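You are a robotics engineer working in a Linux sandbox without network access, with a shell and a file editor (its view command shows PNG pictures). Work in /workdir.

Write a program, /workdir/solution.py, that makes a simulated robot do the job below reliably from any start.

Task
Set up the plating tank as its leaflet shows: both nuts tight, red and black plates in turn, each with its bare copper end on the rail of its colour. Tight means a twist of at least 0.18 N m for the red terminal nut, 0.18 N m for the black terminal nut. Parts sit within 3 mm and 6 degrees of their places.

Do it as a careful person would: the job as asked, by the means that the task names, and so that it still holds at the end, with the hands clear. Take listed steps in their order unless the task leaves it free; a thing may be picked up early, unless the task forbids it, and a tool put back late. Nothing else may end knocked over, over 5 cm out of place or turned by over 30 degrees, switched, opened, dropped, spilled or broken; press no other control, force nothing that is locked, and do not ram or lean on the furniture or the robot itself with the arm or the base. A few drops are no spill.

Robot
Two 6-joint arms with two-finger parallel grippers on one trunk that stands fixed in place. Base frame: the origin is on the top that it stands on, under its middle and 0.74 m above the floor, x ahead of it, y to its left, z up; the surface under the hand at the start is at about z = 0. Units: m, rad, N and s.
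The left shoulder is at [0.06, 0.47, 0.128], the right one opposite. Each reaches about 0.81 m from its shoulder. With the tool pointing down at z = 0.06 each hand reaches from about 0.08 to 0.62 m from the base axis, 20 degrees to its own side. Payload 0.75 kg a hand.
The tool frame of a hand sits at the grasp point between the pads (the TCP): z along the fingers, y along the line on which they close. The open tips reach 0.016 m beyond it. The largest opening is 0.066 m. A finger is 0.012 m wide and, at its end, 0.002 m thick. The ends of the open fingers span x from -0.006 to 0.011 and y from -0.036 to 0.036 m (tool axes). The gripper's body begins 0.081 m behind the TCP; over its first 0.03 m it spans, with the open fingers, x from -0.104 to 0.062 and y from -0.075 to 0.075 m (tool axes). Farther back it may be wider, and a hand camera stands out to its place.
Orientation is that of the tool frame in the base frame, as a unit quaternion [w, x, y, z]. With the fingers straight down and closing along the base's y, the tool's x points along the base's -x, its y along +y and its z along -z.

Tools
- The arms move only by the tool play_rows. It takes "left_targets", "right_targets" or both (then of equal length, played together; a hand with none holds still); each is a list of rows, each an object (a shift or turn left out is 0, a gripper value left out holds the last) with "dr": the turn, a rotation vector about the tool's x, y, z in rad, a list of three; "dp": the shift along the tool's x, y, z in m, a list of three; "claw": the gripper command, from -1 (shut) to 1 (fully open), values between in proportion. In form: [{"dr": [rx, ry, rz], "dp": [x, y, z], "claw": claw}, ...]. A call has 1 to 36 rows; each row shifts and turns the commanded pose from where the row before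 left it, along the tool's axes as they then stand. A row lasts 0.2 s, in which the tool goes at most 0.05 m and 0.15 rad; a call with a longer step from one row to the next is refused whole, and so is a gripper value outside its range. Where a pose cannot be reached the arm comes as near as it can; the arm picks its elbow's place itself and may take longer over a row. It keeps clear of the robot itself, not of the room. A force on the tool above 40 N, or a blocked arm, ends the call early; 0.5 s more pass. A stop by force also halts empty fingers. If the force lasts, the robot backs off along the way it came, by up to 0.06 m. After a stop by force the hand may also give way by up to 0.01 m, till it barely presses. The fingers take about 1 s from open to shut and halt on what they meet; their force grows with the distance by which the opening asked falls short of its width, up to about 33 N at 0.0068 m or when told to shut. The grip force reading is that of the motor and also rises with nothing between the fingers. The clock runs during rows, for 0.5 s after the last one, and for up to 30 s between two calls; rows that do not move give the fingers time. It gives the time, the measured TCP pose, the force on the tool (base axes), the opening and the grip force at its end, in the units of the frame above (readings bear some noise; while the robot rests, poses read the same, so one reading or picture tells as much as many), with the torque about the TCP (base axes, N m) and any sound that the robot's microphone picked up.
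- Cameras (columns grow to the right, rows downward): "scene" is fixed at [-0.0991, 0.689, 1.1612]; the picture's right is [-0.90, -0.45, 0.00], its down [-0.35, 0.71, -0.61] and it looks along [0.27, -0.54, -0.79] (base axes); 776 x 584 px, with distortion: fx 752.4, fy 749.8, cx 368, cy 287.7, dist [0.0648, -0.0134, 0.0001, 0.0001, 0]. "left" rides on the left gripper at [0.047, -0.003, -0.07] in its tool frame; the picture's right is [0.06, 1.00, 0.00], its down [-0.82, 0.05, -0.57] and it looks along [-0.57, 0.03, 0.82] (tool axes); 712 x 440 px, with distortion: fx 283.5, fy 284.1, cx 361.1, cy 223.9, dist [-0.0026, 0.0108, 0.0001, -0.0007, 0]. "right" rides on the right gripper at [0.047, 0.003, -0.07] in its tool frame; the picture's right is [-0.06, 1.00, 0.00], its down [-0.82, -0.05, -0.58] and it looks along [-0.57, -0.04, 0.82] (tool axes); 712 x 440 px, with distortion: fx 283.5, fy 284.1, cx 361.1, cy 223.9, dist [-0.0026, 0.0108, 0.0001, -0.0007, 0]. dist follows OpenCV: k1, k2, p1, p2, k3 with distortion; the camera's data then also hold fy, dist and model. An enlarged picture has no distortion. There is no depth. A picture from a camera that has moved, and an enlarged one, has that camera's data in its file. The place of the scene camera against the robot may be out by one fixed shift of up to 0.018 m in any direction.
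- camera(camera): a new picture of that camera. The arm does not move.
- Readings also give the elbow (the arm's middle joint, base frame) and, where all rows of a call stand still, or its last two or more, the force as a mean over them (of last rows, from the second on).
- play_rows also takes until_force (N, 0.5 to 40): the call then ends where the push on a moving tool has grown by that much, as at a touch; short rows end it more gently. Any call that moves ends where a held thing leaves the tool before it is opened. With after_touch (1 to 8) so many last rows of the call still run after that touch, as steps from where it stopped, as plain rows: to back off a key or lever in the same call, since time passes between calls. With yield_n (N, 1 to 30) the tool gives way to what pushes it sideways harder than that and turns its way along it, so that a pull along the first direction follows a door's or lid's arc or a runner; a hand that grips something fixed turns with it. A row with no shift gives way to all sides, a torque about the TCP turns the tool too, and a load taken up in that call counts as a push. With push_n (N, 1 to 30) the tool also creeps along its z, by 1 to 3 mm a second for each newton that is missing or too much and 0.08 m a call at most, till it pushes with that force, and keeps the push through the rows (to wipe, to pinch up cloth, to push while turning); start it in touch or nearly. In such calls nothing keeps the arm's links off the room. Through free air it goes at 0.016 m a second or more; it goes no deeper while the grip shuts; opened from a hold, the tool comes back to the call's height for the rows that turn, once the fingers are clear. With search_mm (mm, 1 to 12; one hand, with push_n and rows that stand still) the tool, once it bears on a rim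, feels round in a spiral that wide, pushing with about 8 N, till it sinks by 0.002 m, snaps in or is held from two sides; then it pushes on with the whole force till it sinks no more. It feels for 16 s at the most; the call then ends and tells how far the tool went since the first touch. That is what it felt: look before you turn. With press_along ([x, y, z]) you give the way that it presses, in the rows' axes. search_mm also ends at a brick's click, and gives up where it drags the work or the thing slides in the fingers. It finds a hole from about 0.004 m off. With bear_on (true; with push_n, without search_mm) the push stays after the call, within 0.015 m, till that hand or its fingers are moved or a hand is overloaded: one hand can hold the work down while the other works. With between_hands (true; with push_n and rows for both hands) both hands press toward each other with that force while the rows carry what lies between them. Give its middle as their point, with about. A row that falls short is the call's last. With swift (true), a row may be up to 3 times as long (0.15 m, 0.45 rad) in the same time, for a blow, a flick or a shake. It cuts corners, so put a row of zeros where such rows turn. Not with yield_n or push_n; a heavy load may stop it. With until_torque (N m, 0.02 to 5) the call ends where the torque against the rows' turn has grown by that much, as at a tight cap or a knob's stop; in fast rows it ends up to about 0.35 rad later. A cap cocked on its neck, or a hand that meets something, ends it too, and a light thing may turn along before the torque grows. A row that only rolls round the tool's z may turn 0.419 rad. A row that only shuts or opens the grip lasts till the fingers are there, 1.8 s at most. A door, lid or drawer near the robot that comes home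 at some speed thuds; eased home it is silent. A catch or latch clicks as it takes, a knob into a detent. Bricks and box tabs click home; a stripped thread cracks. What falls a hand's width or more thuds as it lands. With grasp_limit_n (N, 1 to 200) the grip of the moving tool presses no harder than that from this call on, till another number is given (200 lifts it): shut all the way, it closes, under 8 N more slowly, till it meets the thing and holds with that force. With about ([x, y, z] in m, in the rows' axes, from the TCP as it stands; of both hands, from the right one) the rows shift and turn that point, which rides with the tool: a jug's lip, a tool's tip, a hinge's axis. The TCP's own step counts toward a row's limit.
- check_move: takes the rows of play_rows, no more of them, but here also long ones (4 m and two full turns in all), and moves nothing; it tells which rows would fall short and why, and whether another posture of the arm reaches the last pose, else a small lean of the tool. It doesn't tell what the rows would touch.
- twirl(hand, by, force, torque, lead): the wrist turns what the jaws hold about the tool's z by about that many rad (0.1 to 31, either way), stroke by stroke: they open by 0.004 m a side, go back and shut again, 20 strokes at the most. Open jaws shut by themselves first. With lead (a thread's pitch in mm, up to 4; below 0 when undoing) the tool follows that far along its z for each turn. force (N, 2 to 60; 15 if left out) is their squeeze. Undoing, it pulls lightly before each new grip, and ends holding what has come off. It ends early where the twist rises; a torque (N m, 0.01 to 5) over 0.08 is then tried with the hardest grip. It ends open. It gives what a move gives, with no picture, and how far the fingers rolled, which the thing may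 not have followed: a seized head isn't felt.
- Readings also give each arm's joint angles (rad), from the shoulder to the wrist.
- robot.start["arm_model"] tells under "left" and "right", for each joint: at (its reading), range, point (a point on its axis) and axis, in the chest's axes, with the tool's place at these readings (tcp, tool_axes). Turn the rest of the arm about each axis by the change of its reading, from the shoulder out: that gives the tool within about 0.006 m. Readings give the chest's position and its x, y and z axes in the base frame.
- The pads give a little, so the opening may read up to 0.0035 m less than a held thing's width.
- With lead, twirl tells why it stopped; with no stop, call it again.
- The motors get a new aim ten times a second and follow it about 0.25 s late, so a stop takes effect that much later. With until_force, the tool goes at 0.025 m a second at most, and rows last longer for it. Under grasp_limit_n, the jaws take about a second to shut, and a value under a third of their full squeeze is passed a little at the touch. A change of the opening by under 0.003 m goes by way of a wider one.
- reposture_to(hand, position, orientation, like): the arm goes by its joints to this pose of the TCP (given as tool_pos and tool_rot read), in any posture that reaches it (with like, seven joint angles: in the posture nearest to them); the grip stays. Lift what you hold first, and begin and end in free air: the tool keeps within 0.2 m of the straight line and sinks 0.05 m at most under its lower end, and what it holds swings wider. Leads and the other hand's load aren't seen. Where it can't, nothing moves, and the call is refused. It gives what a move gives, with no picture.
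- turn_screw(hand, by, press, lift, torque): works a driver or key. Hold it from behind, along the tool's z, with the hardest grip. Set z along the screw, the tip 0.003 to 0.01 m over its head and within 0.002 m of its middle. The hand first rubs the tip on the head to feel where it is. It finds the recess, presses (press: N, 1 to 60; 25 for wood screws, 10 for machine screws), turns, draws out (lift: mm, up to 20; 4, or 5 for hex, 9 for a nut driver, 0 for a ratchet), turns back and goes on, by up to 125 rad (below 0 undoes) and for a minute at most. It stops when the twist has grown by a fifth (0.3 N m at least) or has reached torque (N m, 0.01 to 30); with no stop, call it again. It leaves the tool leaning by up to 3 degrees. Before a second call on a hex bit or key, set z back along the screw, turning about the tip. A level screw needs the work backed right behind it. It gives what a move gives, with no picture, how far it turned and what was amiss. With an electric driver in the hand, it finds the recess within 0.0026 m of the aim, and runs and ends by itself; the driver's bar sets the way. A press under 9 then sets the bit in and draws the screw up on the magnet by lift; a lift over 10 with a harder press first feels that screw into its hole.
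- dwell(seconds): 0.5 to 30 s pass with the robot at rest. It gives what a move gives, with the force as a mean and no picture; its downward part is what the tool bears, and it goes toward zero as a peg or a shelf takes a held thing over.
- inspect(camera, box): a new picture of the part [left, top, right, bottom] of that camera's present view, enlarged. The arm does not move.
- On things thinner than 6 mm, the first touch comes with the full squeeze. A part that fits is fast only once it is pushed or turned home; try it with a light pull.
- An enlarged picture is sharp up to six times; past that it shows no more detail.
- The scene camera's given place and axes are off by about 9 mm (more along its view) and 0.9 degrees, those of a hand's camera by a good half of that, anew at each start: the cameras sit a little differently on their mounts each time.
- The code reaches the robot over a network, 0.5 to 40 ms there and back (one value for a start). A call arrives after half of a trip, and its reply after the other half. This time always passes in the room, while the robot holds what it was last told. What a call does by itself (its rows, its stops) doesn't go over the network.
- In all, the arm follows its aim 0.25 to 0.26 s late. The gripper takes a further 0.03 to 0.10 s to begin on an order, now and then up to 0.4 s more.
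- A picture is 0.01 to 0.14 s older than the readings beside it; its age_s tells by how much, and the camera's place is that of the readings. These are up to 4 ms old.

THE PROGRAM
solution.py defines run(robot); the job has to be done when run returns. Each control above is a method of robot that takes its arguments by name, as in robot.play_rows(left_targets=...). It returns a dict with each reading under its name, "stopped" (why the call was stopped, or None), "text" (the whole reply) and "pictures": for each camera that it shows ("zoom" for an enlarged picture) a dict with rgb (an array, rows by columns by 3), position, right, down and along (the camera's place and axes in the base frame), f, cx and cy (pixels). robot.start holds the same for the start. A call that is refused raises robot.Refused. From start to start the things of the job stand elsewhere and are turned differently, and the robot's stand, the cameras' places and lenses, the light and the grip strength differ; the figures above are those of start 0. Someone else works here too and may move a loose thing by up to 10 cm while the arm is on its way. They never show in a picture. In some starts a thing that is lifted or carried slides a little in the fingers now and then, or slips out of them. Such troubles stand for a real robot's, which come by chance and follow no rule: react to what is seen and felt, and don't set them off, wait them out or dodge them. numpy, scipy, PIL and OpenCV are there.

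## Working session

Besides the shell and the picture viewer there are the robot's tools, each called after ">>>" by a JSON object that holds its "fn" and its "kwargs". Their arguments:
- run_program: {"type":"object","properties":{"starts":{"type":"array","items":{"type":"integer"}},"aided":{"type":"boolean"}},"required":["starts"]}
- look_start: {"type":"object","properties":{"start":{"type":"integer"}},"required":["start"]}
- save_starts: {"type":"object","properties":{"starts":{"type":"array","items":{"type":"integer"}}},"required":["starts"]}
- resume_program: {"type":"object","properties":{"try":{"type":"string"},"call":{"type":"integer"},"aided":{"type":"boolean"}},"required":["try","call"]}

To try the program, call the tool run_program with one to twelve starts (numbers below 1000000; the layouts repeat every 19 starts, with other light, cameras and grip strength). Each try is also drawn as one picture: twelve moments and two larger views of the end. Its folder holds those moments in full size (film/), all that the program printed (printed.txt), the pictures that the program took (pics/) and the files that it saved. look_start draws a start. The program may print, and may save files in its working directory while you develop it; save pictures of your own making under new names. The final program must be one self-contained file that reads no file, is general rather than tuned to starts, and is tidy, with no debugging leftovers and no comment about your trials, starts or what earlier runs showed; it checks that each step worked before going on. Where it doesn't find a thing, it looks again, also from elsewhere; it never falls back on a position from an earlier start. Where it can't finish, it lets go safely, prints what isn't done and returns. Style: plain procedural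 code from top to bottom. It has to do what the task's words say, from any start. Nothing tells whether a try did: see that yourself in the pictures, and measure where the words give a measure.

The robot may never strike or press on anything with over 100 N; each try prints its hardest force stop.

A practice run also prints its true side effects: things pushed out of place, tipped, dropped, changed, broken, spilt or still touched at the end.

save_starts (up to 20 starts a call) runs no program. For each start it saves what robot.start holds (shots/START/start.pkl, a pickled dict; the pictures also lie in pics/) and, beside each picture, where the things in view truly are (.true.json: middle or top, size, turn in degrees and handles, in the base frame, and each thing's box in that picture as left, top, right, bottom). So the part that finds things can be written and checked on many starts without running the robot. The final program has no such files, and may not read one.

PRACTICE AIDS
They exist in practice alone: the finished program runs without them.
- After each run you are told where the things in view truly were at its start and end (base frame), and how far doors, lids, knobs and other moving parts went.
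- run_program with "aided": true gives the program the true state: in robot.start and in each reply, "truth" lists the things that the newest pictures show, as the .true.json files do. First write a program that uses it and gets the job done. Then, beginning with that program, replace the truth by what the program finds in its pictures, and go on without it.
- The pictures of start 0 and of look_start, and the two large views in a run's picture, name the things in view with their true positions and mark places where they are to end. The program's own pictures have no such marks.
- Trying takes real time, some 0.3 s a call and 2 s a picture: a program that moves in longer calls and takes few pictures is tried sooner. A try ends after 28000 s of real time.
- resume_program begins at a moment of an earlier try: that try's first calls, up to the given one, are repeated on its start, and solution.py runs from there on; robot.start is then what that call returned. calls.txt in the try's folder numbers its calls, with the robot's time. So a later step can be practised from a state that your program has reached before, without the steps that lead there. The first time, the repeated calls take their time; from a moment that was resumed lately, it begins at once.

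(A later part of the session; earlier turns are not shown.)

```bash
cd /workdir; cat src/l_nuts.py src/m_job.py z_dev.py z_e8.py z_e11.py z_res.py ed.py sv.py
```

```text
# ---------------------------------------------------------------- tightening

THREAD = 6 * MM
PITCH = 1 * MM
NOTCH = 4 * DEG
TIGHT = 0.18


def on_stud(thing):
    if thing.kind != 'nut' or thing.hand:
        return False
    off = inv(world.tank.pose @ thing.place) @ world_pose(thing)
    return norm(off[:2, 3]) < 3 * MM and abs(off[2, 3] + THREAD / 2) < THREAD and tilt_of(off) < 10 * DEG


def sweep(nut, arm, grasp, height):
    """The longest clockwise stroke that there is room for, at a height over the nut's place: its turns and joints."""
    there = raised(world.tank.pose @ nut.place, height)
    points, strokes = around(obstacles(nut), there), [[]]
    for angle in np.arange(0, -4 * np.pi, -NOTCH):
        turn = pose(rotation=rot_z(angle))
        tool = there @ turn @ grasp.tool
        q = joints(arm, tool, 0.15)
        free = q is not None and q[2] > 0.5 and gaps(hand_solids(grasp.opening)[4:], tool, points).min() > 12 * MM
        if not free or (strokes[-1] and abs(q - strokes[-1][-1][1]).max() > 0.3):
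            strokes.append([])
        if free:
            strokes[-1].append((turn, q))
    longest = max(strokes, key=len)
    if len(longest) < 8:
        raise Trouble(f'there is no room to turn the {nut.name}')
    turns, path = zip(*longest)
    return turns, np.array(path)


def roll(arm, path):
    """Follows a stroke; one that only rolls the hand needs no steps between its ends."""
    follow(arm, path[1:] if np.ptp(path[:, 4]) > 0.01 else [np.r_[path[0, :5], path[-1, 5]]], 0, path[0])


def turn_nut(nut, arm, grasp, path, careful):
    """One stroke with the gripped nut, in short steps once it resists; tells the steps made and the twists felt."""
    path, at, twists = path + arm.q - path[0], 0, []
    while at < len(path) - 1 and len(twists) < 7 and max(twists, default=0) < TIGHT + 0.12:
        if not twists:
            anchor = tool_pose(arm) @ inv(grasp.tool)
        part = path[at:at + (2 if careful else 11)]
        roll(arm, part)
        at += len(part) - 1
        felt = arm.twist - np.median(nut.idle or [arm.twist])
        careful = careful or felt > 0.08
        (twists if careful else nut.idle).append(felt if careful else arm.twist)
        drift = norm((tool_pose(arm) @ inv(grasp.tool) - anchor)[:2, 3])
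        DEBUG('turn', at, arm.twist * 1000, felt * 1000, drift * 1000, arm.opening * 1000, (inv(world.tank.pose) @ tool_pose(arm))[:3, 3] * 1000)
        if careful and drift > 1.8 * MM:
            break
    return at, twists


def tighten(nut, arm, grasp):
    """Turns a nut, gripped on its stud, down stroke by stroke till the wrist feels it tight."""
    turned, peaks, careful = 0, [], bool(nut.idle)
    path = sweep(nut, arm, grasp, 0)[1]
    while turned < 70 and len(peaks) < 8:
        at, twists = turn_nut(nut, arm, grasp, path, careful)
        turned, careful = turned + max(at * NOTCH, 0.5), max(twists, default=0) > 0.12
        if careful:
            peaks.append(np.mean(sorted(twists)[-2:]))
        grip(arm, grasp.opening)
        follow(arm, [path[at]])
        roll(arm, path[at::-1])
        nut.pose[2, 3] = max(nut.pose[2, 3] - at * NOTCH * PITCH / (2 * np.pi), nut.place[2, 3] - THREAD)
        view = take_view(arm)
        sight_still(view, world.tank)
        sight_still(view, nut, touched=True)
        height = np.clip(nut.pose[2, 3] - nut.place[2, 3], -THREAD, 0)
        DEBUG('stroke', nut.name, turned, height * 1000, nut.pose[:3, 3] * 1000, np.array(peaks) * 1000)
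        if not on_stud(nut):
            raise Trouble(f'the {nut.name} is off its stud')
        if sum(peak > TIGHT + 0.04 for peak in peaks) > 1 or (len(peaks) > 5 and max(peaks) > TIGHT + 0.01):
            if height > 2.5 * MM - THREAD:
                raise Trouble(f'the {nut.name} binds before it is down')
            return
        path = sweep(nut, arm, grasp, height)[1]
        settle(arm, tool_pose(arm, path[0]))
        shut(nut, arm, grasp)
    raise Trouble(f'the {nut.name} does not come tight')


# ---------------------------------------------------------------- the job

def misplacement(thing):
    """How far a seated thing is from its place: mm and degrees."""
    offs = [between(raised(thing.place, -THREAD * (thing.kind == 'nut')) @ turn, thing.pose) for turn in thing.turns]
    off = min(offs, key=lambda off: norm(off[3:]))
    middle = thing.shape.corners.mean(0)
    return norm(off[:3] + np.cross(off[3:], middle)) / MM, norm(off[3:5] if thing.round else off[3:]) / DEG


def advance(thing):
    """Takes a thing one move nearer to its place."""
    if thing.pose is None or world.tank.pose is None:
        survey()
        if thing.pose is None:
            raise Trouble(f'the {thing.name} is not to be seen')
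    CHECKPOINT(thing.name)
    move = plan(thing)
    DEBUG('plan', thing.name, move.arm.name, move.grasp.lean, move.grasp.yaw, move.cost, 'direct' if move.spot is None else move.spot[:3, 3] * 1000)
    screwing = thing.kind == 'nut' and move.spot is None
    if screwing:
        move.turn = sweep(thing, move.arm, move.grasp, 0)[0][0]
    if on_stud(thing):
        set_pose(thing, raised(thing.place, np.clip((inv(world.tank.pose @ thing.place) @ world_pose(thing))[2, 3], -THREAD, 0)) @ move.turn, spread(0.5, 1), seated=True)
        pinch(thing, move.arm, move.grasp)
    else:
        if not thing.hand:
            pick(thing, move.arm, move.grasp)
        put(thing, move)
        note_put(thing, move)
    if screwing:
        CHECKPOINT(thing.name + ' on stud')
        tighten(thing, move.arm, move.grasp)
    let_go(thing, move.arm, move.grasp)
    if move.spot is None:
        shift, turn = misplacement(thing)
        DEBUG('placed', thing.name, shift, turn, between(thing.place, thing.pose) * 1000)
        if shift > 2.6 or turn > 5:
            raise Trouble(f'the {thing.name} is {shift:.0f} mm and {turn:.0f} degrees off its place')
        thing.done = True


def back_off():
    """Takes both hands up out of the work; fingers that grip something standing open a little first."""
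    for arm in world.arms:
        if headroom(arm, tool_pose(arm)) > 0.01:
            if not arm.held and arm.opening > 2 * MM:
                grip(arm, arm.opening + 6 * MM)
            rise(arm, headroom(arm, tool_pose(arm)))


def install(thing):
    for attempt in range(5):
        try:
            advance(thing)
        except Trouble as trouble:
            print(f'Trying again: {trouble}.')
            DEBUG('TROUBLE', str(trouble))
            thing.failures += 1
            back_off()
        if thing.done or thing.failures > 2:
            return


import pickle, time, os, copy
np.set_printoptions(precision=4, suppress=True, linewidth=200)
LOGF=None; DEV=Record(calls=0,t=0,pics=0)
def DEBUG(tag,*a):
    global LOGF
    if LOGF is None: LOGF=open('debug.txt','w',buffering=1)
    print(tag,*[(np.round(x,2) if np.ndim(x)==0 else np.round(x,1)) if not isinstance(x,str) else x for x in a],file=LOGF)
class Counter:
    def __init__(s,r): s.r=r; s.start=r.start; s.Refused=r.Refused
    def __getattr__(s,n):
        def call(**k):
            out=getattr(s.r,n)(**k); DEV.calls+=1; DEV.t=out.get('t',DEV.t); DEV.last=out
            if out.get('stopped'): DEBUG('STOP',n,DEV.calls,out['text'][:300])
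            return out
        return call
def STATE():
    ix=lambda x,L: None if x is None else [x is y for y in L].index(True)
    return dict(cov=world.covariance.astype('f8'),slots=list(world.slots),stands=[(k,s.corners,m) for k,s,m in world.stands[3:]],
      things=[dict(pose=t.pose,hand=ix(t.hand,world.arms),seated=t.seated,done=t.done,place=t.place,failures=t.failures,idle=list(getattr(t,'idle',[]))) for t in world.things],
      arms=[{k:(ix(v,world.things) if k=='held' else v) for k,v in vars(a).items()} for a in world.arms],bare=None if world.bare is None else np.packbits(world.bare),calls=DEV.calls)
def RESTORE(S):
    world.covariance=S['cov'].copy(); world.slots=list(S['slots']); world.stands=world.stands[:3]+[(k,make_shape([('white',c/MM)]),m) for k,c,m in S['stands']]
    world.bare=None if S['bare'] is None else np.unpackbits(S['bare'])[:CELLS[...,0].size].reshape(CELLS.shape[:2])>0
    for t,d in zip(world.things,S['things']):
        vars(t).update(d); t.hand=None if d['hand'] is None else world.arms[d['hand']]
    for a,d in zip(world.arms,S['arms']):
        vars(a).update(d); a.held=None if d['held'] is None else world.things[d['held']]
    DEV.calls=S['calls']
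def CHECKPOINT(name):
    DEBUG('=====',name,'call',DEV.calls,'t',DEV.t,'cpu',time.process_time()); os.makedirs('st',exist_ok=True); pickle.dump(STATE(),open(f'st/c{DEV.calls}.pkl','wb'))
_take_view=take_view
def take_view(arm,crop=WIDE_BOX):
    v=_take_view(arm,crop); DEV.pics+=1; os.makedirs('st',exist_ok=True); DEBUG('view',DEV.pics,arm.name,'call',DEV.calls,tool_pose(arm)[:3,3]*1000)
    pickle.dump(dict(S=STATE(),arm=arm.name,q=v.q,opening=arm.opening,f=v.f,c=v.centre,png=cv2.imencode('.png',v.image.astype('u1'))[1]),open(f'st/v{DEV.pics}.pkl','wb'))
    return v
def run(robot):
    set_up(Counter(robot))
    survey()
    by={t.name:t for t in world.things}
    DEBUG('missing',*[t.name for t in world.things if t.pose is None])
    for g in [['sparger'],['red rail','black rail'],['red nut','black nut'],[f'red plate {k}' for k in (1,2,3,4)],[f'black plate {k}' for k in (1,2,3)],['heater','probe','thermometer']]:
        ts=[by[n] for n in g]
        if ts[0].kind=='plate': share_places(ts)
        for t in ts:
            install(t)
            if t.hand: return
    for arm in world.arms: park(arm)
def rest_of_job(by):
    for g in [['sparger'],['red rail','black rail'],['red nut','black nut'],[f'red plate {k}' for k in (1,2,3,4)],[f'black plate {k}' for k in (1,2,3)],['heater','probe','thermometer']]:
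        ts=[by[n] for n in g if not by[n].done]
        if ts and ts[0].kind=='plate': share_places(ts)
        for t in ts:
            install(t)
            if t.hand: return
    for arm in world.arms: park(arm)
def run(robot):
    by=resume(robot,'017_start5','c234')
    for n in ('red nut','black nut'): by[n].place[2,3]=0.011
    rest_of_job(by)
def resume(robot,run,f):
    c=Counter(robot); c.start=pickle.load(open('/workdir/shots/0/start.pkl','rb')); set_up(c)
    S=pickle.load(open(f'/workdir/runs/{run}/st/{f}.pkl','rb')); RESTORE(S.get('S',S)); take_in(robot.start); DEV.last=robot.start
    return {t.name:t for t in world.things}
def rd(arm,tag):
    r=DEV.last; n=arm.name
    DEBUG(tag,'t',r['t'],'q5',arm.q[5],'lag',(arm.q[5]-arm.aim[5])*1000,'tool',(inv(world.tank.pose)@tool_pose(arm))[:3,3]*1000,'F',np.array(r[n+'_wrist_force']),'Tz',r[n+'_torque'][2]*1000,'w',arm.opening*1000,'gf',r[n+'_finger_force'],str(r.get('stopped')),*[l for l in r['text'].split('\n') if 'sound' in l or 'hear' in l])
def sub(f,a,b,n=1):
    f=f if '.' in f else __import__('glob').glob(f'/workdir/src/{f}_*.py')[0]
    s=open(f).read(); assert a in s,(f,a); open(f,'w').write(s.replace(a,b) if n==0 else s.replace(a,b,n))
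def redef(f,name,text):
    """replace a top-level def"""
    import re
    f=f if '.' in f else __import__('glob').glob(f'/workdir/src/{f}_*.py')[0]
    s=open(f).read(); m=re.search(r'^def %s\(.*?(?=^\S|\Z)'%name,s,re.S|re.M)
    m=re.compile(r'^def %s\([^\n]*\n(?:(?:[ \t][^\n]*)?\n)*'%name,re.M).search(s); assert m,name
    open(f,'w').write(s[:m.start()]+(text.strip('\n')+'\n\n\n' if text.strip() else '')+s[m.end():])
# python sv.py run n1 n2 ... : overlays (green = estimate after this view, magenta = before)
from off import *
import off
_dbg=DEBUG; exec(open('/workdir/z_dev.py').read().split('_take_view=')[0],vars(off)); off.DEBUG=_dbg
from off import STATE,RESTORE
_start=None
def rundir(r): return r if '/' in r else sorted(glob.glob(f'/workdir/runs/*_start{r}'))[-1]
def fresh():
    global _start
    _start=_start or pickle.load(open('/workdir/shots/0/start.pkl','rb')); set_up(Record(start=_start))
def loadv(r,n,after=False):
    d=rundir(r); D=pickle.load(open(f'{d}/st/v{n}.pkl','rb'))
    if not hasattr(world,'arms'): fresh()
    RESTORE(D['S']); arm=world.arms[D['arm']=='right']
    return mkview(arm,D['q'],D['opening'],cv2.imdecode(D['png'],1),D['f'],D['c'])
def loadc(r,n):
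    if not hasattr(world,'arms'): fresh()
    RESTORE(pickle.load(open(f'{rundir(r)}/st/c{n}.pkl','rb')))
def named(n): return [t for t in world.things if t.name==n][0]
if __name__=='__main__':
    ims=[]; r=None; z=1; cols=2
    for a in sys.argv[1:]:
        if a.startswith('s'): r=a[1:]; continue
        if a.startswith('runs'): r=a; continue
        if a.startswith('z'): z=float(a[1:]); continue
        if a.startswith('c'): cols=int(a[1:]); continue
        v=loadv(r,int(a)); im=overlay(v,known_things(),z=z); cv2.putText(im,f'{r[-6:]}:{a}',(5,18),0,.6,(0,255,255),2); ims.append(im)
    h,w=max(i.shape[0] for i in ims),max(i.shape[1] for i in ims)
    sheet([cv2.copyMakeBorder(i,0,h-i.shape[0],0,w-i.shape[1],0) for i in ims],cols=min(cols,len(ims)))
```

```bash
cd /workdir; cat src/b_shapes.py src/c_kin.py
```

```text
# ---------------------------------------------------------------- shapes (mm)

# Mean and width of log(red / green), log(green / blue) and log brightness of each surface.
TONES = {
    'red': (1.0, 0.19, 5.05, 0.2, 0.14, 0.5),
    'copper': (0.53, 0.58, 4.95, 0.13, 0.17, 0.55),
    'orange': (0.65, 0.97, 5.3, 0.13, 0.25, 0.4),
    'yellow': (0.2, 1.45, 5.3, 0.12, 0.4, 0.4),
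    'green': (-0.68, 0.52, 4.75, 0.22, 0.14, 0.45),
    'blue': (-0.34, -0.42, 4.8, 0.15, 0.1, 0.45),
    'black': (0.06, 0.11, 3.95, 0.085, 0.09, 0.5),
    'grey': (0.03, 0.08, 4.65, 0.08, 0.08, 0.33),
    'white': (0.05, 0.12, 5.35, 0.08, 0.11, 0.33),
    'steel': (0, 0, 4.8, 0.2, 0.2, 1.2),
    'dot': (0, 0, 4.5, 9, 9, 9),
    'pit': (0, 0, 4.5, 9, 9, 9),
    'hole': (0, 0, 4.5, 9, 9, 9),
    'blind': (0, 0, 4.5, 9, 9, 9),
}
COLOUR = {name: index for index, name in enumerate(TONES)}
TONE_TABLE = np.array(list(TONES.values()), 'f4')


def box(x0, x1, y0, y1, z0, z1):
    return [(x, y, z) for x in (x0, x1) for y in (y0, y1) for z in (z0, z1)]


def ring(radius, z, count, x=0, y=0):
    return [(x + radius * np.cos(a), y + radius * np.sin(a), z) for a in np.arange(count) * 2 * np.pi / count]


def lathe(x, y, profile, count=20):
    return [point for radius, z in profile for point in ring(radius, z, count, x, y)]


def hole(x, y, radius, z, look='hole'):
    return look, lathe(x, y, [(radius, z - 0.05), (radius, z + 0.05)], 20 if radius > 2 else 6)


def make_shape(solids, marks=(), step=3):
    """A model of convex solids, each (colour, corners), with points along their edges.

    The marks, each (colour, points, wanted), say where a picture should and should not show a colour.
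    """
    shape, rows = Record(solids=[]), []
    for index, (colour, corners) in enumerate(solids):
        corners = np.array(corners, float) * MM
        hull = ConvexHull(corners)
        normals = hull.equations[:, :3]
        shape.solids.append(Record(colour=COLOUR[colour], corners=corners,
                                   planes=np.unique(hull.equations.round(6), axis=0)))
        for face, triangle in enumerate(hull.simplices):
            for corner, other in enumerate(hull.neighbors[face]):
                a, b = corners[np.delete(triangle, corner)]
                length = norm(b - a)
                if other > face and normals[face] @ normals[other] < 0.99999 and length > 0.4 * MM:
                    count = max(1, round(length / MM / step))
                    rows += [[*(a + (b - a) * (k + 0.5) / count), *(b - a) / length, *normals[face], *normals[other],
                              length / count, index, COLOUR[colour]] for k in range(count)]
    rows = np.array(rows)
    shape.points, shape.along, shape.side_a, shape.side_b = np.split(rows[:, :12], 4, axis=1)
    shape.length, shape.solid, shape.colour = rows[:, 12], rows[:, 13].astype(int), rows[:, 14].astype(int)
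    shape.corners = np.vstack([solid.corners for solid in shape.solids])
    shape.middles = np.array([solid.corners.mean(0) for solid in shape.solids])[shape.solid]
    shape.marks = [(COLOUR[colour], np.array(points, 'f4') * MM, wanted) for colour, points, wanted in marks]
    return shape


def tank_shape():
    """Origin: the middle of the rim's top; +x: the end with two holes and the studs; +y: the red side."""
    solids = [hole(-107, 0, 7.7, 0), hole(107, 18, 5.7, 0), hole(107, -18, 3.7, 0),
              ('white', box(-130, 130, -62, 62, -95.5, -81.5))]
    for s, colour in ((1, 'red'), (-1, 'black')):
        solids += [('grey', box(-124, 124, s * 40, s * 60, -7, 0)), ('grey', box(s * 96, s * 124, -40, 40, -15.6, 0)),
                   (colour, box(-90, 90, s * 45.3, s * 60.3, -0.05, 0.1))]
        solids += [('steel', lathe(x, s * 50, [(3, 0), (3, 7.2), (1.75, 12.4)], 12)) for x in (-104, 104)]
    xs = (12, -81, -60, -36, -12, 36, 60, 81)
    marks = [('red', [(x, 53, 0) for x in xs], True), ('black', [(x, -53, 0) for x in xs], True),
             ('red', [(-97, 56, 0), (97, 56, 0)], False), ('red', [(x, y, 0) for x in xs[1::2] for y in (40, 66)], False)]
    return make_shape(solids, marks)


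def sparger_shape():
    """Origin: the middle of the pipe ring's underside; the riser stands at -x."""
    solids = [('grey', lathe(-88, 0, [(5, 8), (5, 95.2)], 16)), ('blue', lathe(-88, 0, [(7, 95.2), (7, 120), (5.6, 122)]))]
    for s in (1, -1):
        solids += [('grey', [(z, x, y) for x, y, z in lathe(s * 32, 5, [(5, -92), (5, 92)], 16)]),
                   ('grey', [(x, z, y) for x, y, z in lathe(s * 88, 5, [(5, -36), (5, 36)], 16)])]
        solids += [hole(x, s * 32, 1.2, 10, 'dot') for x in range(-72, 73, 16)]
    xs = (-70, -35, 0, 35, 70)
    marks = [('blue', [(-88, 0, 117), (-88, 0, 102)], True),
             ('grey', [(x, y, 5) for x in xs for y in (-32, 32)] + [(88, -15, 5), (88, 15, 5)], True),
             ('grey', [(x, y, 5) for x in xs[1:] for y in (-46, -18, 18, 46)], False)]
    return make_shape(solids, marks)


def rail_shape(colour):
    """Origin: the middle of the underside; x along the rail."""
    solids = [('copper', box(-113.8, 113.8, -6.75, 6.75, 0, 5)), hole(-104, 0, 3.75, 5), hole(104, 0, 3.75, 5)]
    for s in (1, -1):
        for x in (0, 24, 48, 72):
            profile = [(x + 4.6, 5), (x + 4.6, 10), (x + 6.75, 13)]
            profile += [(x + 19.4, 5), (x + 19.4, 10), (x + 17.25, 13)] if x < 72 else [(85.9, 5), (84.6, 13)]
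            solids.append((colour, [(s * x, y, z) for x, z in profile for y in (-6.8, 6.8)]))
    marks = [(colour, [(x, 0, 10) for x in (12, -12, 36, -36, 60, -60, 81, -81)], True),
             ('copper', [(x, 0, 4) for x in (0, 24, -24, 48, -48, 72, -72)], True),
             ('copper', [(x, 0, 4) for x in (-110.5, -95, 95, 110.5)], True),
             ('copper', [(-120, 0, 4), (120, 0, 4)], False)]
    return make_shape(solids, marks)


def nut_shape(colour):
    """Origin: the middle of the boss's underside."""
    solids = [(colour, lathe(0, 0, [(11.8, 6), (12.8, 7), (12.8, 15.8), (11.8, 16.8)], 24)),
              (colour, lathe(0, 0, [(6.8, 0), (6.8, 6)])), hole(0, 0, 3.3, 16.8, 'pit'), hole(0, 0, 3.3, 0, 'pit')]
    marks = [(colour, [(7, 0, 11.5)] + ring(10, 11.5, 12)[k::3] + ring(6.5, 11.5, 6)[k::3], True) for k in range(3)]
    return make_shape(solids, marks + [(colour, ring(19, 11.5, 8), False)])


def plate_shape(colour):
    """Origin: the middle of the bar's underside; +x: the bare copper end."""
    tab = box(-15.8, 15.8, -3.05, 3.05, 7.1, 26.5) + box(-14.9, 14.9, -3.95, 3.95, 7.1, 26.5)
    solids = [('copper', box(-30.5, 62, -3.85, 3.85, 0, 7.1)), ('white', box(-62, -30.5, -3.85, 3.85, 0, 7.1)),
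              (colour, tab + box(-14, 14, -2.15, 2.15, 7.1, 27.4)),
              ('steel', box(-38, 38, -1.1, 1.1, -63, 0) + box(-34, 34, -1.1, 1.1, -69, 0))]
    marks = [(colour, [(x, 0, 22) for x in (0, -12, 12)], True), ('copper', [(x, 0, 4) for x in (28, 43, 58)], True),
             ('white', [(x, 0, 4) for x in (-36, -47, -58)], True), ('copper', [(68, 0, 4), (-36, 0, 4)], False)]
    return make_shape(solids, marks)


def probe_shape(colour, cap, stem):
    """Origin: the tip."""
    solids = [(colour, lathe(0, 0, [(cap, 60), (cap, 87.7), (cap - 1.5, 90)])),
              ('steel', lathe(0, 0, [(stem - 1.35, 0), (stem, 2), (stem, 60)], 16))]
    marks = [(colour, [(0, 0, 86), (0, 0, 65)] + ring(cap - 3, 76, 4), True), (colour, ring(cap + 9, 76, 6), False)]
    return make_shape(solids, marks)


def leaflet_shape():
    """Origin: the middle of the lower edge; z up the board, which faces -x."""
    paper = [(0, y, 4) for y in (0, -180, -90, 90, 180)] + [(0, y, z) for y in (190, 75, -66, -204) for z in (50, 130)]
    drawings = [(0, y, z) for y in (-85, -135, -185) for z in (28, 66)] + [(0, y, 62) for y in (-25, 0, 25)]
    beside = [(-10, y, -10) for y in (0, -180, -90, 90, 180)] + [(0, y, z) for y in (-225, 225) for z in (20, 70)]
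    return make_shape([('white', box(0, 1, -210, 210, 0, 300))],
                      [('white', paper, True), ('white', drawings, False), ('white', beside, False)], step=6)


def finger_solids(opening, tip=(-1.6, 8.4)):
    """The fingers in the tool frame at an opening in mm, each as its wedge and the bulge behind it."""
    wedge = box(*tip, 0, 1.75, 15.9, 15.9) + box(-18.8, 17.8, 4.8, 22.5, -31.6, -31.6)
    bulge = [(x, y, z) for x, z in ((17, -29.5), (24, -37), (28, -48), (24, -57), (-20, -30), (-32, -52), (-25, -77),
                                    (15, -77)) for y in (3, 42)]
    return [(colour, [(x, s * (y + opening / 2), z) for x, y, z in part])
            for s in (1, -1) for colour, part in (('black', wedge), ('blind', bulge))]


# ---------------------------------------------------------------- arm kinematics

LOWEST = np.array([-2.0, -1.2, 0.30, -2.2, 0.25, -3.0])
HIGHEST = np.array([2.0, 1.2, 2.9, 2.2, 2.15, 3.0])
UPPER_ARM = np.array([0.0595, 0, 0.3])
FOREARM = 0.3
HAND = 0.1998


def chain(arm, q):
    """The nominal tool pose at joint angles q, and its motion (shift at the origin, turn) for each joint."""
    s = -arm.side
    waist = rot_z(s * q[0])
    upper = waist @ rot_y(q[1])
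    elbow = arm.shoulder + upper @ UPPER_ARM
    fore = upper @ rot_y(q[2]) @ rot_z(s * q[3])
    wrist = elbow + fore[:, 2] * FOREARM
    hand = fore @ rot_y(q[4]) @ rot_z(s * q[5])
    axes = np.array([s * UP, waist[:, 1], waist[:, 1], s * fore[:, 2], fore[:, 1], s * hand[:, 2]])
    points = np.array([arm.shoulder, arm.shoulder, elbow, wrist, wrist, wrist])
    return pose(wrist + hand[:, 2] * HAND, hand), np.c_[np.cross(points, axes), axes].T


def nominal_joints(arm, tool):
    """The joint angles of a nominal tool pose, or None beyond the arm's length."""
    s = -arm.side
    wrist = tool[:3, 3] - HAND * tool[:3, 2] - arm.shoulder
    upper, crook = norm(UPPER_ARM), np.arctan2(UPPER_ARM[0], UPPER_ARM[2])
    cosine = (wrist @ wrist - upper ** 2 - FOREARM ** 2) / (2 * upper * FOREARM)
    if abs(cosine) > 1:
        return None
    waist, bend = np.arctan2(wrist[1], wrist[0]), np.arccos(cosine)
    pitch = np.arctan2(norm(wrist[:2]), wrist[2]) - np.arctan2(FOREARM * np.sin(bend), upper + FOREARM * cosine)
    w = (rot_z(waist) @ rot_y(pitch + bend)).T @ tool[:3, :3]
    return np.array([s * waist, pitch - crook, bend + crook, s * np.arctan2(w[1, 2], w[0, 2]),
                     np.arccos(np.clip(w[2, 2], -1, 1)), s * np.arctan2(w[2, 1], -w[2, 0])])


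def tool_pose(arm, q=None):
    """Where the tool truly is at the joint readings q (by default the present ones)."""
    return arm.base @ chain(arm, (arm.q if q is None else q) + arm.offset)[0]


def joints(arm, tool, margin=0.0):
    """The joint readings at which the tool truly has this pose, or None if it is out of reach."""
    q = nominal_joints(arm, inv(arm.base) @ tool)
    if q is None:
        return None
    q = q - arm.offset
    return q if (q > LOWEST + margin).all() and (q < HIGHEST - margin).all() else None


def pointing(yaw, lean=0.0):
    """Fingers down, with the camera on the side of the yaw and the tips leaning toward that side."""
    return rot_z(yaw) @ rot_y(-lean) @ np.diag([1.0, -1.0, -1.0])
```

```bash
cd /workdir; cat src/d_vision.py src/e_find.py
```

```text
# ---------------------------------------------------------------- pictures

NEAR_BOX = [118, 0, 594, 294]
WIDE_BOX = [0, 0, 712, 440]


def take_view(arm, crop=WIDE_BOX):
    picture = world.robot.inspect(camera=arm.name, box=crop)['pictures']['zoom']
    return Record(arm=arm, q=arm.q, image=picture['rgb'].astype('f4'), size=np.array(picture['rgb'].shape[1::-1]),
                  f=picture['f'], centre=np.array([picture['cx'], picture['cy']]), maps={},
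                  fingers=make_shape(finger_solids(arm.opening / MM), step=2))


def camera_pose(view):
    return tool_pose(view.arm, view.q) @ view.arm.eye


def pixels(view, points):
    return points[..., :2] / np.maximum(points[..., 2:], 0.005) * view.f + view.centre


def likeness(rgb, colour):
    """How well pixels match the colours with these indices, from 0 to 1."""
    level = np.log(rgb + 8)
    red, green, blue = level[..., 0], level[..., 1], level[..., 2]
    tone, total = TONE_TABLE[colour], 0
    for k, value in enumerate((red - green, green - blue, np.maximum(np.maximum(red, green), blue))):
        total = total + np.maximum(abs(value - tone[..., k]) / tone[..., k + 3] - 0.7, 0) ** 2
    return np.exp(-0.5 * total)


def colour_map(view, colour):
    """The likeness of a colour all over a picture; -1 on the fingers and on the border."""
    if colour not in view.maps:
        found = cv2.GaussianBlur(likeness(cv2.GaussianBlur(view.image, (0, 0), 0.7), colour), (0, 0), 0.8)
        for solid in view.fingers.solids:
            corners = pixels(view, apply(inv(view.arm.eye), solid.corners)).round().astype('i4')
            cv2.fillConvexPoly(found, cv2.convexHull(corners), -1)
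        view.maps[colour] = cv2.rectangle(found, (0, 0), tuple(view.size - 1), -1)
    return view.maps[colour]


def first_hits(shape, placed, rays):
    """For rays from the camera (z = 1): the depth and the index of the first solid of a shape that they meet."""
    depth, index = np.full(len(rays), np.inf), np.full(len(rays), -1)
    origin, x, y = inv(placed)[:3, 3], rays[:, 0], rays[:, 1]
    for k, solid in enumerate(shape.solids):
        corners = apply(placed, solid.corners)
        flat = corners[:, :2] / np.maximum(corners[:, 2:], 1e-4)
        low, high = flat.min(0), flat.max(0)
        near = np.flatnonzero((x >= low[0]) & (x <= high[0]) & (y >= low[1]) & (y <= high[1]))
        if len(near):
            slope = rays[near] @ (placed[:3, :3] @ solid.planes[:, :3].T) + 1e-12
            cut = -(solid.planes[:, :3] @ origin + solid.planes[:, 3]) / slope
            enter, leave = np.where(slope < 0, cut, 0).max(1), np.where(slope > 0, cut, np.inf).min(1)
            hit = (enter < leave) & (enter < depth[near])
            depth[near[hit]], index[near[hit]] = enter[hit], k
    return depth, index


def scenery(view, but=None):
    """The fingers and the known things, each as (shape, pose in the camera's frame)."""
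    to_camera = inv(camera_pose(view))
    return [(view.fingers, inv(view.arm.eye))] + [
        (thing.shape, inv(view.arm.eye) @ thing.pose if thing.hand is view.arm else to_camera @ world_pose(thing))
        for thing in known_things() if thing is not but]


def outline(view, shape, placed, others):
    """The visible edge points of a shape: their indices, normals in the picture and the colours beyond them."""
    sight = shape.points - inv(placed)[:3, 3]
    index = np.flatnonzero(((shape.side_a * sight).sum(1) * (shape.side_b * sight).sum(1) < 0)
                           & (shape.colour != COLOUR['blind']))
    points = apply(placed, shape.points[index])
    uv = pixels(view, points)
    inside = (points[:, 2] > 0.01) & (uv > 4).all(1) & (uv < view.size - 5).all(1)
    index, points = index[inside], points[inside]
    normal = np.cross(shape.along[index], sight[index])
    normal *= np.sign((normal * (shape.side_a + shape.side_b)[index]).sum(1))[:, None]
    normal = (normal @ placed[:3, :3].T)[:, :2]
    normal /= norm(normal, axis=1)[:, None] + 1e-12
    gap = np.c_[normal, np.zeros(len(index))] * 1.5 / view.f
    rays = np.vstack([points / points[:, 2:] - gap, points / points[:, 2:] + gap])
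    depth, own = first_hits(shape, placed, rays)
    colour = np.array([solid.colour for solid in shape.solids] + [-1])[own]
    for other, there in others:
        other_depth, hit = first_hits(other, there, rays)
        nearer = other_depth < depth - 1.0 * MM
        depth[nearer], own[nearer] = other_depth[nearer], -1
        colours = np.array([COLOUR['blind'] if other is view.fingers else solid.colour for solid in other.solids])
        colour[nearer] = colours[hit[nearer]]
    n = len(index)
    beyond = colour[n:]
    keep = ((own[:n] == shape.solid[index]) & (beyond != shape.colour[index]) & (beyond != COLOUR['blind'])
            & ((depth[n:] > points[:, 2] - 4 * MM) | (own[n:] >= 0)))
    return index[keep], normal[keep], beyond[keep]


def find_edges(view, uv, normal, inner, outer, reach):
    """For each outline point: the offset along its normal to the likeliest edge, and that edge's score."""
    steps = np.arange(-reach - 2, reach + 2.1)
    line = uv[:, None] + normal[:, None] * steps[:, None]
    tangent = (normal[:, ::-1] * [1, -1])[:, None]
    profile = sum(cv2.remap(view.image, (line + tangent * side).astype('f4'), None, cv2.INTER_LINEAR,
                            borderMode=cv2.BORDER_REPLICATE) for side in (-1.5, 0, 1.5)) / 3
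    slope = norm(profile[:, 2:] - profile[:, :-2], axis=2)
    before, here, after = slope[:, :-2], slope[:, 1:-1], slope[:, 2:]
    inner, outer = inner[:, None], outer[:, None]
    beyond = np.where(outer >= 0, likeness(profile[:, 4:], outer), 1)
    beyond *= np.where(inner < COLOUR['grey'], 1 - 0.7 * likeness(profile[:, 4:], inner), 1)
    beyond *= (inner != COLOUR['pit']) | (profile[:, :-4].sum(2) < 0.8 * profile[:, 4:].sum(2))
    score = here / (here + 25) * likeness(profile[:, :-4], inner) * (0.15 * (inner != COLOUR['pit']) + 0.85 * beyond)
    score *= ((here >= before) & (here > after) & (here > 7)) * np.exp(-0.7 * (steps[2:-2] / reach) ** 2)
    best = np.arange(len(uv)), score.argmax(1)
    curve = before[best] - 2 * here[best] + after[best] - 1e-6
    return steps[2:-2][best[1]] + np.clip(0.5 * (before[best] - after[best]) / curve, -0.5, 0.5), score[best]


def find_dots(view, uv, reach):
    """For each of these places: the way to the likeliest small dark spot, and that spot's score."""
    if 'dots' not in view.maps:
        down, right = np.gradient(cv2.GaussianBlur(np.log(view.image.sum(2) + 24), (0, 0), 1.0))
        (yy, xy), xx = np.gradient(down), np.gradient(right, axis=1)
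        view.maps['dots'] = np.maximum(xx + yy - np.hypot(xx - yy, 2 * xy), 0)
    ways = np.mgrid[-reach:reach + 0.1:0.5, -reach:reach + 0.1:0.5].reshape(2, -1).T
    found = cv2.remap(view.maps['dots'], (uv[:, None] + ways).astype('f4'), None, cv2.INTER_CUBIC)
    found *= np.exp(-0.7 * (ways ** 2).sum(1) / reach ** 2)
    top = found.max(1, keepdims=True)
    weights = np.maximum(found - 0.6 * top, 1e-9) * (norm(ways - ways[found.argmax(1), None], axis=2) < 2)
    return weights @ ways / weights.sum(1, keepdims=True), 6 * top[:, 0]


def fit_shape(view, shape, start, expected, covariance, others, reaches=(9, 5, 3, 3)):
    """Fits a shape's pose in the camera's frame to a picture, given a prior; tells how much of the outline agrees."""
    placed, prior = start, inv(covariance)
    for turn, reach in enumerate(reaches):
        if turn % 2 == 0:
            index, normal, beyond = outline(view, shape, placed, others)
            points, length = shape.points[index], shape.length[index]
            if len(index) < 8:
                return Record(placed=placed, quality=0.0, seen=0.0, shown=0.0, snug=0.0, surprise=0.0)
        uv = pixels(view, apply(placed, points))
        offset, score = find_edges(view, uv, normal, shape.colour[index], beyond, reach)
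        dots = shape.colour[index] == COLOUR['dot']
        if dots.any():
            ways, score[dots] = find_dots(view, pixels(view, apply(placed, shape.middles[index[dots]])), reach)
            offset[dots] = (ways * normal[dots]).sum(1)
        target = uv + normal * offset[:, None]
        trust = np.minimum(score / 0.3, 1) * (score > 0.04) * np.minimum(length / (3 * MM), 1) * (1 + 7 * dots)
        for step in range(5):
            there = apply(placed, points)
            miss = ((target - pixels(view, there)) * normal).sum(1)
            pull = np.c_[normal, -(normal * there[:, :2]).sum(1) / there[:, 2]] * view.f / there[:, 2:] @ placed[:3, :3]
            jacobian = np.c_[pull, np.cross(points, pull)]
            weight = trust / (1 + (miss / max(0.7, reach / 2 * 0.7 ** step)) ** 2) ** 2
            information = jacobian.T @ (jacobian * weight[:, None])
            gradient = jacobian.T @ (weight * miss) - prior @ between(expected, placed)
            placed = placed @ twist(np.linalg.solve(information + prior, gradient))
    agrees = (abs(miss) < np.maximum(1.2, 0.55 * MM * view.f / there[:, 2])) & (score > 0.08)
    snug = np.average(np.exp(-miss ** 2) * agrees, weights=length * (shape.colour[index] != COLOUR['steel']) + 1e-9)
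    length = length * ((shape.colour[index] < COLOUR['steel']) + 4 * dots * agrees)
    delta = between(expected, placed)
    return Record(placed=placed, information=information, delta=delta, surprise=delta @ prior @ delta, snug=snug,
                  quality=length[agrees].sum() / (length.sum() + 1e-9), seen=length[agrees].sum(), shown=length.sum(), uv=pixels(view, there), ok=agrees)


def mark_scores(view, shape, rotations, positions):
    """How well a shape's colour marks agree with a picture, for arrays of poses in the camera's frame."""
    total = 1
    for colour, points, wanted in shape.marks:
        there = (points @ np.swapaxes(rotations, -1, -2).astype('f4')) + positions[..., None, :].astype('f4')
        scale = np.float32(view.f) / np.maximum(there[..., 2], 0.005)
        u, v = (np.clip(there[..., k] * scale + np.float32(view.centre[k] + 0.5), 0, view.size[k] - 1).astype('i4')
                for k in (0, 1))
        value = colour_map(view, colour)[v, u]
        agreement = np.where(value < 0, 0.4, value if wanted else 1 - value).mean(-1)
        total = total * (0.05 + 0.95 * agreement if wanted else 0.25 + 0.75 * agreement)
    return total


# ---------------------------------------------------------------- the filter

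ARM_STATES = 18


def known_things():
    return [thing for thing in world.things if thing.pose is not None and not (thing.seated and world.tank.pose is None)]


def world_pose(thing):
    if thing.hand:
        return tool_pose(thing.hand) @ thing.pose
    return world.tank.pose @ thing.pose if thing.seated else thing.pose


def set_pose(thing, matrix, covariance, hand=None, seated=False):
    """Starts a thing's estimate anew: in the base frame, in the frame of the hand that holds it, or in the tank's."""
    thing.pose, thing.hand, thing.seated = matrix, hand, seated
    world.covariance[thing.slot, :] = 0
    world.covariance[:, thing.slot] = 0
    world.covariance[thing.slot, thing.slot] = covariance


def loosen(thing, covariance):
    world.covariance[thing.slot, thing.slot] += covariance


def expect(view, thing):
    """A thing's pose in the camera's frame, and its Jacobian over the filter's state. No thing: the fingers."""
    arm = view.arm
    jacobian = np.zeros((6, len(world.covariance)))
    if thing is None:
        placed = inv(arm.eye)
    elif thing.hand is arm:
        placed = inv(arm.eye) @ thing.pose
    else:
        placed = inv(camera_pose(view)) @ world_pose(thing)
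        to_thing = -adjoint(inv(world_pose(thing)) @ arm.base)
        jacobian[:, arm.first:arm.first + 6] = to_thing @ chain(arm, view.q + arm.offset)[1]
        jacobian[:, arm.first + 6:arm.first + 12] = to_thing @ adjoint(pose(arm.shoulder))
        if thing.seated:
            jacobian[:, world.tank.slot] = adjoint(inv(thing.pose))
    jacobian[:, arm.first + 12:arm.first + 18] = -adjoint(inv(placed))
    if thing is not None:
        jacobian[:, thing.slot] = np.eye(6)
    doubt, distance = jacobian @ world.covariance @ jacobian.T, norm(placed[:3, 3])
    return placed, jacobian, doubt + 0.01 * np.diag(np.diag(doubt)) + spread(0.15 + 6 * distance ** 2, 0.05 + 0.5 * distance)


def absorb(fit, jacobian, covariance):
    """Takes a fit into the filter."""
    link = world.covariance @ jacobian.T
    change = link @ np.linalg.solve(covariance, fit.delta)
    gain = fit.information @ inv(np.eye(6) + covariance @ fit.information)
    world.covariance -= link @ (gain + gain.T) @ link.T / 2
    for arm in world.arms:
        offset, base, eye = change[arm.first:arm.first + ARM_STATES].reshape(3, 6)
        arm.offset = arm.offset + offset
        arm.base = arm.base @ pose(arm.shoulder) @ twist(base) @ pose(-arm.shoulder)
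        arm.eye = arm.eye @ twist(eye)
    for thing in world.things:
        if thing.pose is not None:
            thing.pose = thing.pose @ twist(change[thing.slot])


# ---------------------------------------------------------------- finding things

# The plates' rack and the probes' holder (mm): how far they go on past the last part, half their width, their height.
STANDS = {'plate': (22, 52, 80), 'probe': (24, 18, 45)}
CELL = 5 * MM
CELLS = np.stack(np.meshgrid(np.arange(0, 0.66, CELL), np.arange(-0.6, 0.6, CELL), 0.0, indexing='ij'), -1)[:, :, 0]


def climb(view, shape, start, covariance, rounds=(1, 0.6, 0.3, 0.15), count=150):
    """Shifts and turns a pose at random, within a covariance, toward a better mark score."""
    root, best, top = np.linalg.cholesky(covariance), start, 0
    for scale in rounds:
        steps = world.random.standard_normal((count, 6)) @ root.T * scale
        steps[0] = 0
        turn = np.cross(np.eye(3), steps[:, None, 3:])
        scores = mark_scores(view, shape, best[:3, :3] @ (np.eye(3) + turn + turn @ turn / 2), apply(best, steps[:, :3]))
        best, top = best @ twist(steps[scores.argmax()]), scores.max()
    return best, top


def measure(view, thing, tries=0):
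    """Fits a thing near where it is expected; tries adds wider searches within its uncertainty."""
    shape = view.fingers if thing is None else thing.shape
    expected, jacobian, covariance = expect(view, thing)
    others = [] if thing is None else scenery(view, thing)
    best = fit_shape(view, shape, expected, expected, covariance, others)
    shown = best.shown
    for attempt in range(tries):
        if best.quality > 0.9:
            break
        if shape.marks and attempt % 2:
            start, reaches = climb(view, shape, expected, covariance, count=400)[0], (14, 9, 5, 3, 3)
        else:
            start = expected @ twist(np.linalg.cholesky(covariance) @ world.random.standard_normal(6) * (attempt > 0))
            reaches = (25, 18, 12, 8, 5, 3, 3) if thing else (60, 40, 25, 14, 9, 5, 3)
        fit = fit_shape(view, shape, start, expected, covariance, others, reaches)
        if merit(fit) > 1.03 * merit(best):
            best = fit
    best.jacobian, best.covariance, best.shown = jacobian, covariance, shown
    return best


def merit(fit):
    return fit.quality * fit.seen * (fit.surprise < 30)


def credible(fit, thing):
    return fit.quality > thing.least_quality and fit.seen > thing.least_seen and fit.surprise < 30


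def track(view, thing, tries=0):
    """Updates a thing from a picture if it shows there as expected."""
    fit = measure(view, thing, tries)
    if fit.seen: DEBUG("track", thing.name, view.arm.name, fit.quality, fit.seen, fit.surprise, (fit.delta*1000).round(), (np.sqrt(np.diag(fit.covariance))*1000).round())
    if credible(fit, thing):
        absorb(fit, fit.jacobian, fit.covariance)
    return credible(fit, thing)


def calibrate_eye(views):
    """Finds the camera's place on the hand from the fingers, which stay dark while the background changes."""
    view = Record(**vars(views[0]))
    view.image = np.max([v.image for v in views], axis=0)
    fit = measure(view, None, tries=25)
    if fit.quality < 0.75:
        raise Trouble(f'the {view.arm.name} camera does not show its fingers')
    absorb(fit, fit.jacobian, fit.covariance)


def guesses(view, thing, rest):
    """Poses (score, base frame) in a rest at which the thing's marks match a picture."""
    shape, camera = thing.shape, camera_pose(view)
    colour, anchor = shape.marks[0][0], rest.rotation @ shape.marks[0][1][0]
    height = rest.height + anchor[2]
    step = max(2, round(thing.grain * view.f / (camera[2, 3] - height)))
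    uv = np.argwhere(colour_map(view, colour)[::step, ::step] > 0.35)[:, ::-1] * step
    rays = np.c_[(uv - view.centre) / view.f, np.ones(len(uv))]
    sight = rays @ camera[:3, :3].T
    depth = (height - camera[2, 3]) / np.minimum(sight[:, 2], -1e-6)
    spots = camera[:3, 3] + sight * depth[:, None]
    keep = (spots[:, 0] > -0.02) & (spots[:, 0] < 0.72) & (abs(spots[:, 1]) < 0.8) & (depth > 0)
    stands = [(stand, inv(camera) @ there) for kind, stand, there in world.stands if kind != thing.kind]
    for other, there in scenery(view, thing) + stands:
        other_depth, hit = first_hits(other, there, rays)
        keep &= (hit < 0) | (other_depth > depth + 12 * MM)
    spots = world.random.permutation(spots[keep])[:4000]
    if not len(spots):
        return []
    turns = np.array([rot_z(yaw * DEG) for yaw in rest.yaws])
    to_camera = inv(camera)
    rotations = to_camera[:3, :3] @ turns @ rest.rotation
    scores = np.vstack([mark_scores(view, shape, rotations, apply(to_camera, part[:, None] - turns @ anchor))
                        for part in np.array_split(spots, 1 + len(spots) * len(turns) // 20000)])
    found = []
    while len(found) < 8 and scores.max() > 0.06:
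        spot, yaw = np.unravel_index(scores.argmax(), scores.shape)
        found.append((scores.max(), pose(spots[spot] - turns[yaw] @ anchor, turns[yaw] @ rest.rotation)))
        alike = turns[:, :, 0] @ turns[yaw, :, 0] > np.cos(25 * DEG)
        scores[np.ix_(norm(spots - spots[spot], axis=1) < 12 * MM, alike)] = 0
    return found


def upright_doubt(matrix, shift_mm, turn_deg):
    """The covariance of a pose from its standard deviations along and about the axes of its parent frame."""
    to_thing = adjoint(pose(rotation=matrix[:3, :3].T))
    return to_thing @ spread(shift_mm, turn_deg) @ to_thing.T


def rest_covariance(matrix, rest):
    return upright_doubt(matrix, [15, 15, rest.height_doubt], [rest.tilt_doubt, rest.tilt_doubt, 8])


def detect(views, thing, rests):
    """Searches pictures for a thing in any of these rests and starts its estimate at the best match."""
    thing.pose, thing.hand, thing.seated, candidates, best = None, None, False, [], None
    for view in views:
        to_camera = inv(camera_pose(view))
        for rest in rests:
            for score, matrix in guesses(view, thing, rest):
                doubt = spread(2, 1) + rest_covariance(matrix, rest) / 4
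                start, score = climb(view, thing.shape, to_camera @ matrix, doubt)
                candidates.append((score, view, rest, matrix, start))
    candidates.sort(key=lambda candidate: -candidate[0])
    for score, view, rest, matrix, start in candidates[:60 if thing.kind == 'nut' else 14]:
        if best and best[0] > 0.9 * score ** 0.3:
            break
        set_pose(thing, matrix, rest_covariance(matrix, rest))
        expected, jacobian, covariance = expect(view, thing)
        fit = fit_shape(view, thing.shape, start, expected, covariance, scenery(view, thing))
        worth = fit.snug * rest.odds * score ** 0.3 * min(1, fit.seen / thing.least_seen / 2)
        DEBUG('cand', thing.name, score, tilt_of(matrix)/DEG, fit.snug, fit.quality, fit.seen, getattr(fit,'surprise',0), matrix[:3, 3])
        spot = (camera_pose(view) @ fit.placed)[:3, 3]
        taken = any(other is not thing and other.kind == thing.kind and norm(world_pose(other)[:3, 3] - spot) < 10 * MM
                    for other in known_things())
        if credible(fit, thing) and not taken and (best is None or worth > best[0]):
            best = worth, view, rest, matrix, fit, jacobian, covariance
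    thing.pose = None
    if best is None:
        return False
    worth, view, rest, matrix, fit, jacobian, covariance = best
    set_pose(thing, matrix, rest_covariance(matrix, rest))
    absorb(fit, jacobian, covariance)
    DEBUG('found', thing.name, worth, fit.quality, fit.seen)
    for other in views:
        if other is not view and thing.kind != 'leaflet':
            track(other, thing, tries=2)
    return True


def note_stands(kind):
    """Puts a box where the upright things of a kind stand in a row: the plates' rack or the probes' holder."""
    spots = np.array([thing.pose[:3, 3] for thing in world.things if thing.kind == kind and thing.pose is not None
                      and not thing.seated and thing.hand is None and tilt_of(thing.pose) < 15 * DEG])
    if len(spots) == sum(thing.kind == kind for thing in world.things):
        half_length, half_width, height = STANDS[kind]
        middle = spots.mean(0) * [1, 1, 0]
        along = np.linalg.svd((spots - middle)[:, :2])[2][0]
        reach = (spots - middle)[:, :2] @ along / MM
        shape = make_shape([('white', box(reach.min() - half_length, reach.max() + half_length, -half_width, half_width,
                                          0, height))])
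        world.stands = [stand for stand in world.stands if stand[0] != kind]
        world.stands.append((kind, shape, pose(middle, rot_z(np.arctan2(along[1], along[0])))))


def find_things(views):
    """Searches pictures for all things whose places are not known."""
    for thing in world.things:
        if thing.pose is None and detect(views, thing, thing.rests) and thing.kind in STANDS:
            note_stands(thing.kind)


def map_table(views):
    """Marks the cells of the table that have its own colour in at least one picture."""
    world.bare = np.zeros(CELLS.shape[:2], bool)
    for arm in world.arms:
        tints = []
        for view in (view for view in views if view.arm is arm):
            uv = pixels(view, apply(inv(camera_pose(view)), CELLS)).astype('f4')
            level = np.log(cv2.remap(cv2.blur(view.image, (3, 3)), uv, None, cv2.INTER_LINEAR) + 8)
            shown = cv2.remap(colour_map(view, COLOUR['white']) + 1, uv, None, cv2.INTER_NEAREST) > 0.5
            tints.append(np.where(shown, level[..., 0] - level[..., 2], np.nan))
        world.bare |= (abs(np.array(tints) - np.nanpercentile(tints, 30)) < 0.09).any(0)
```

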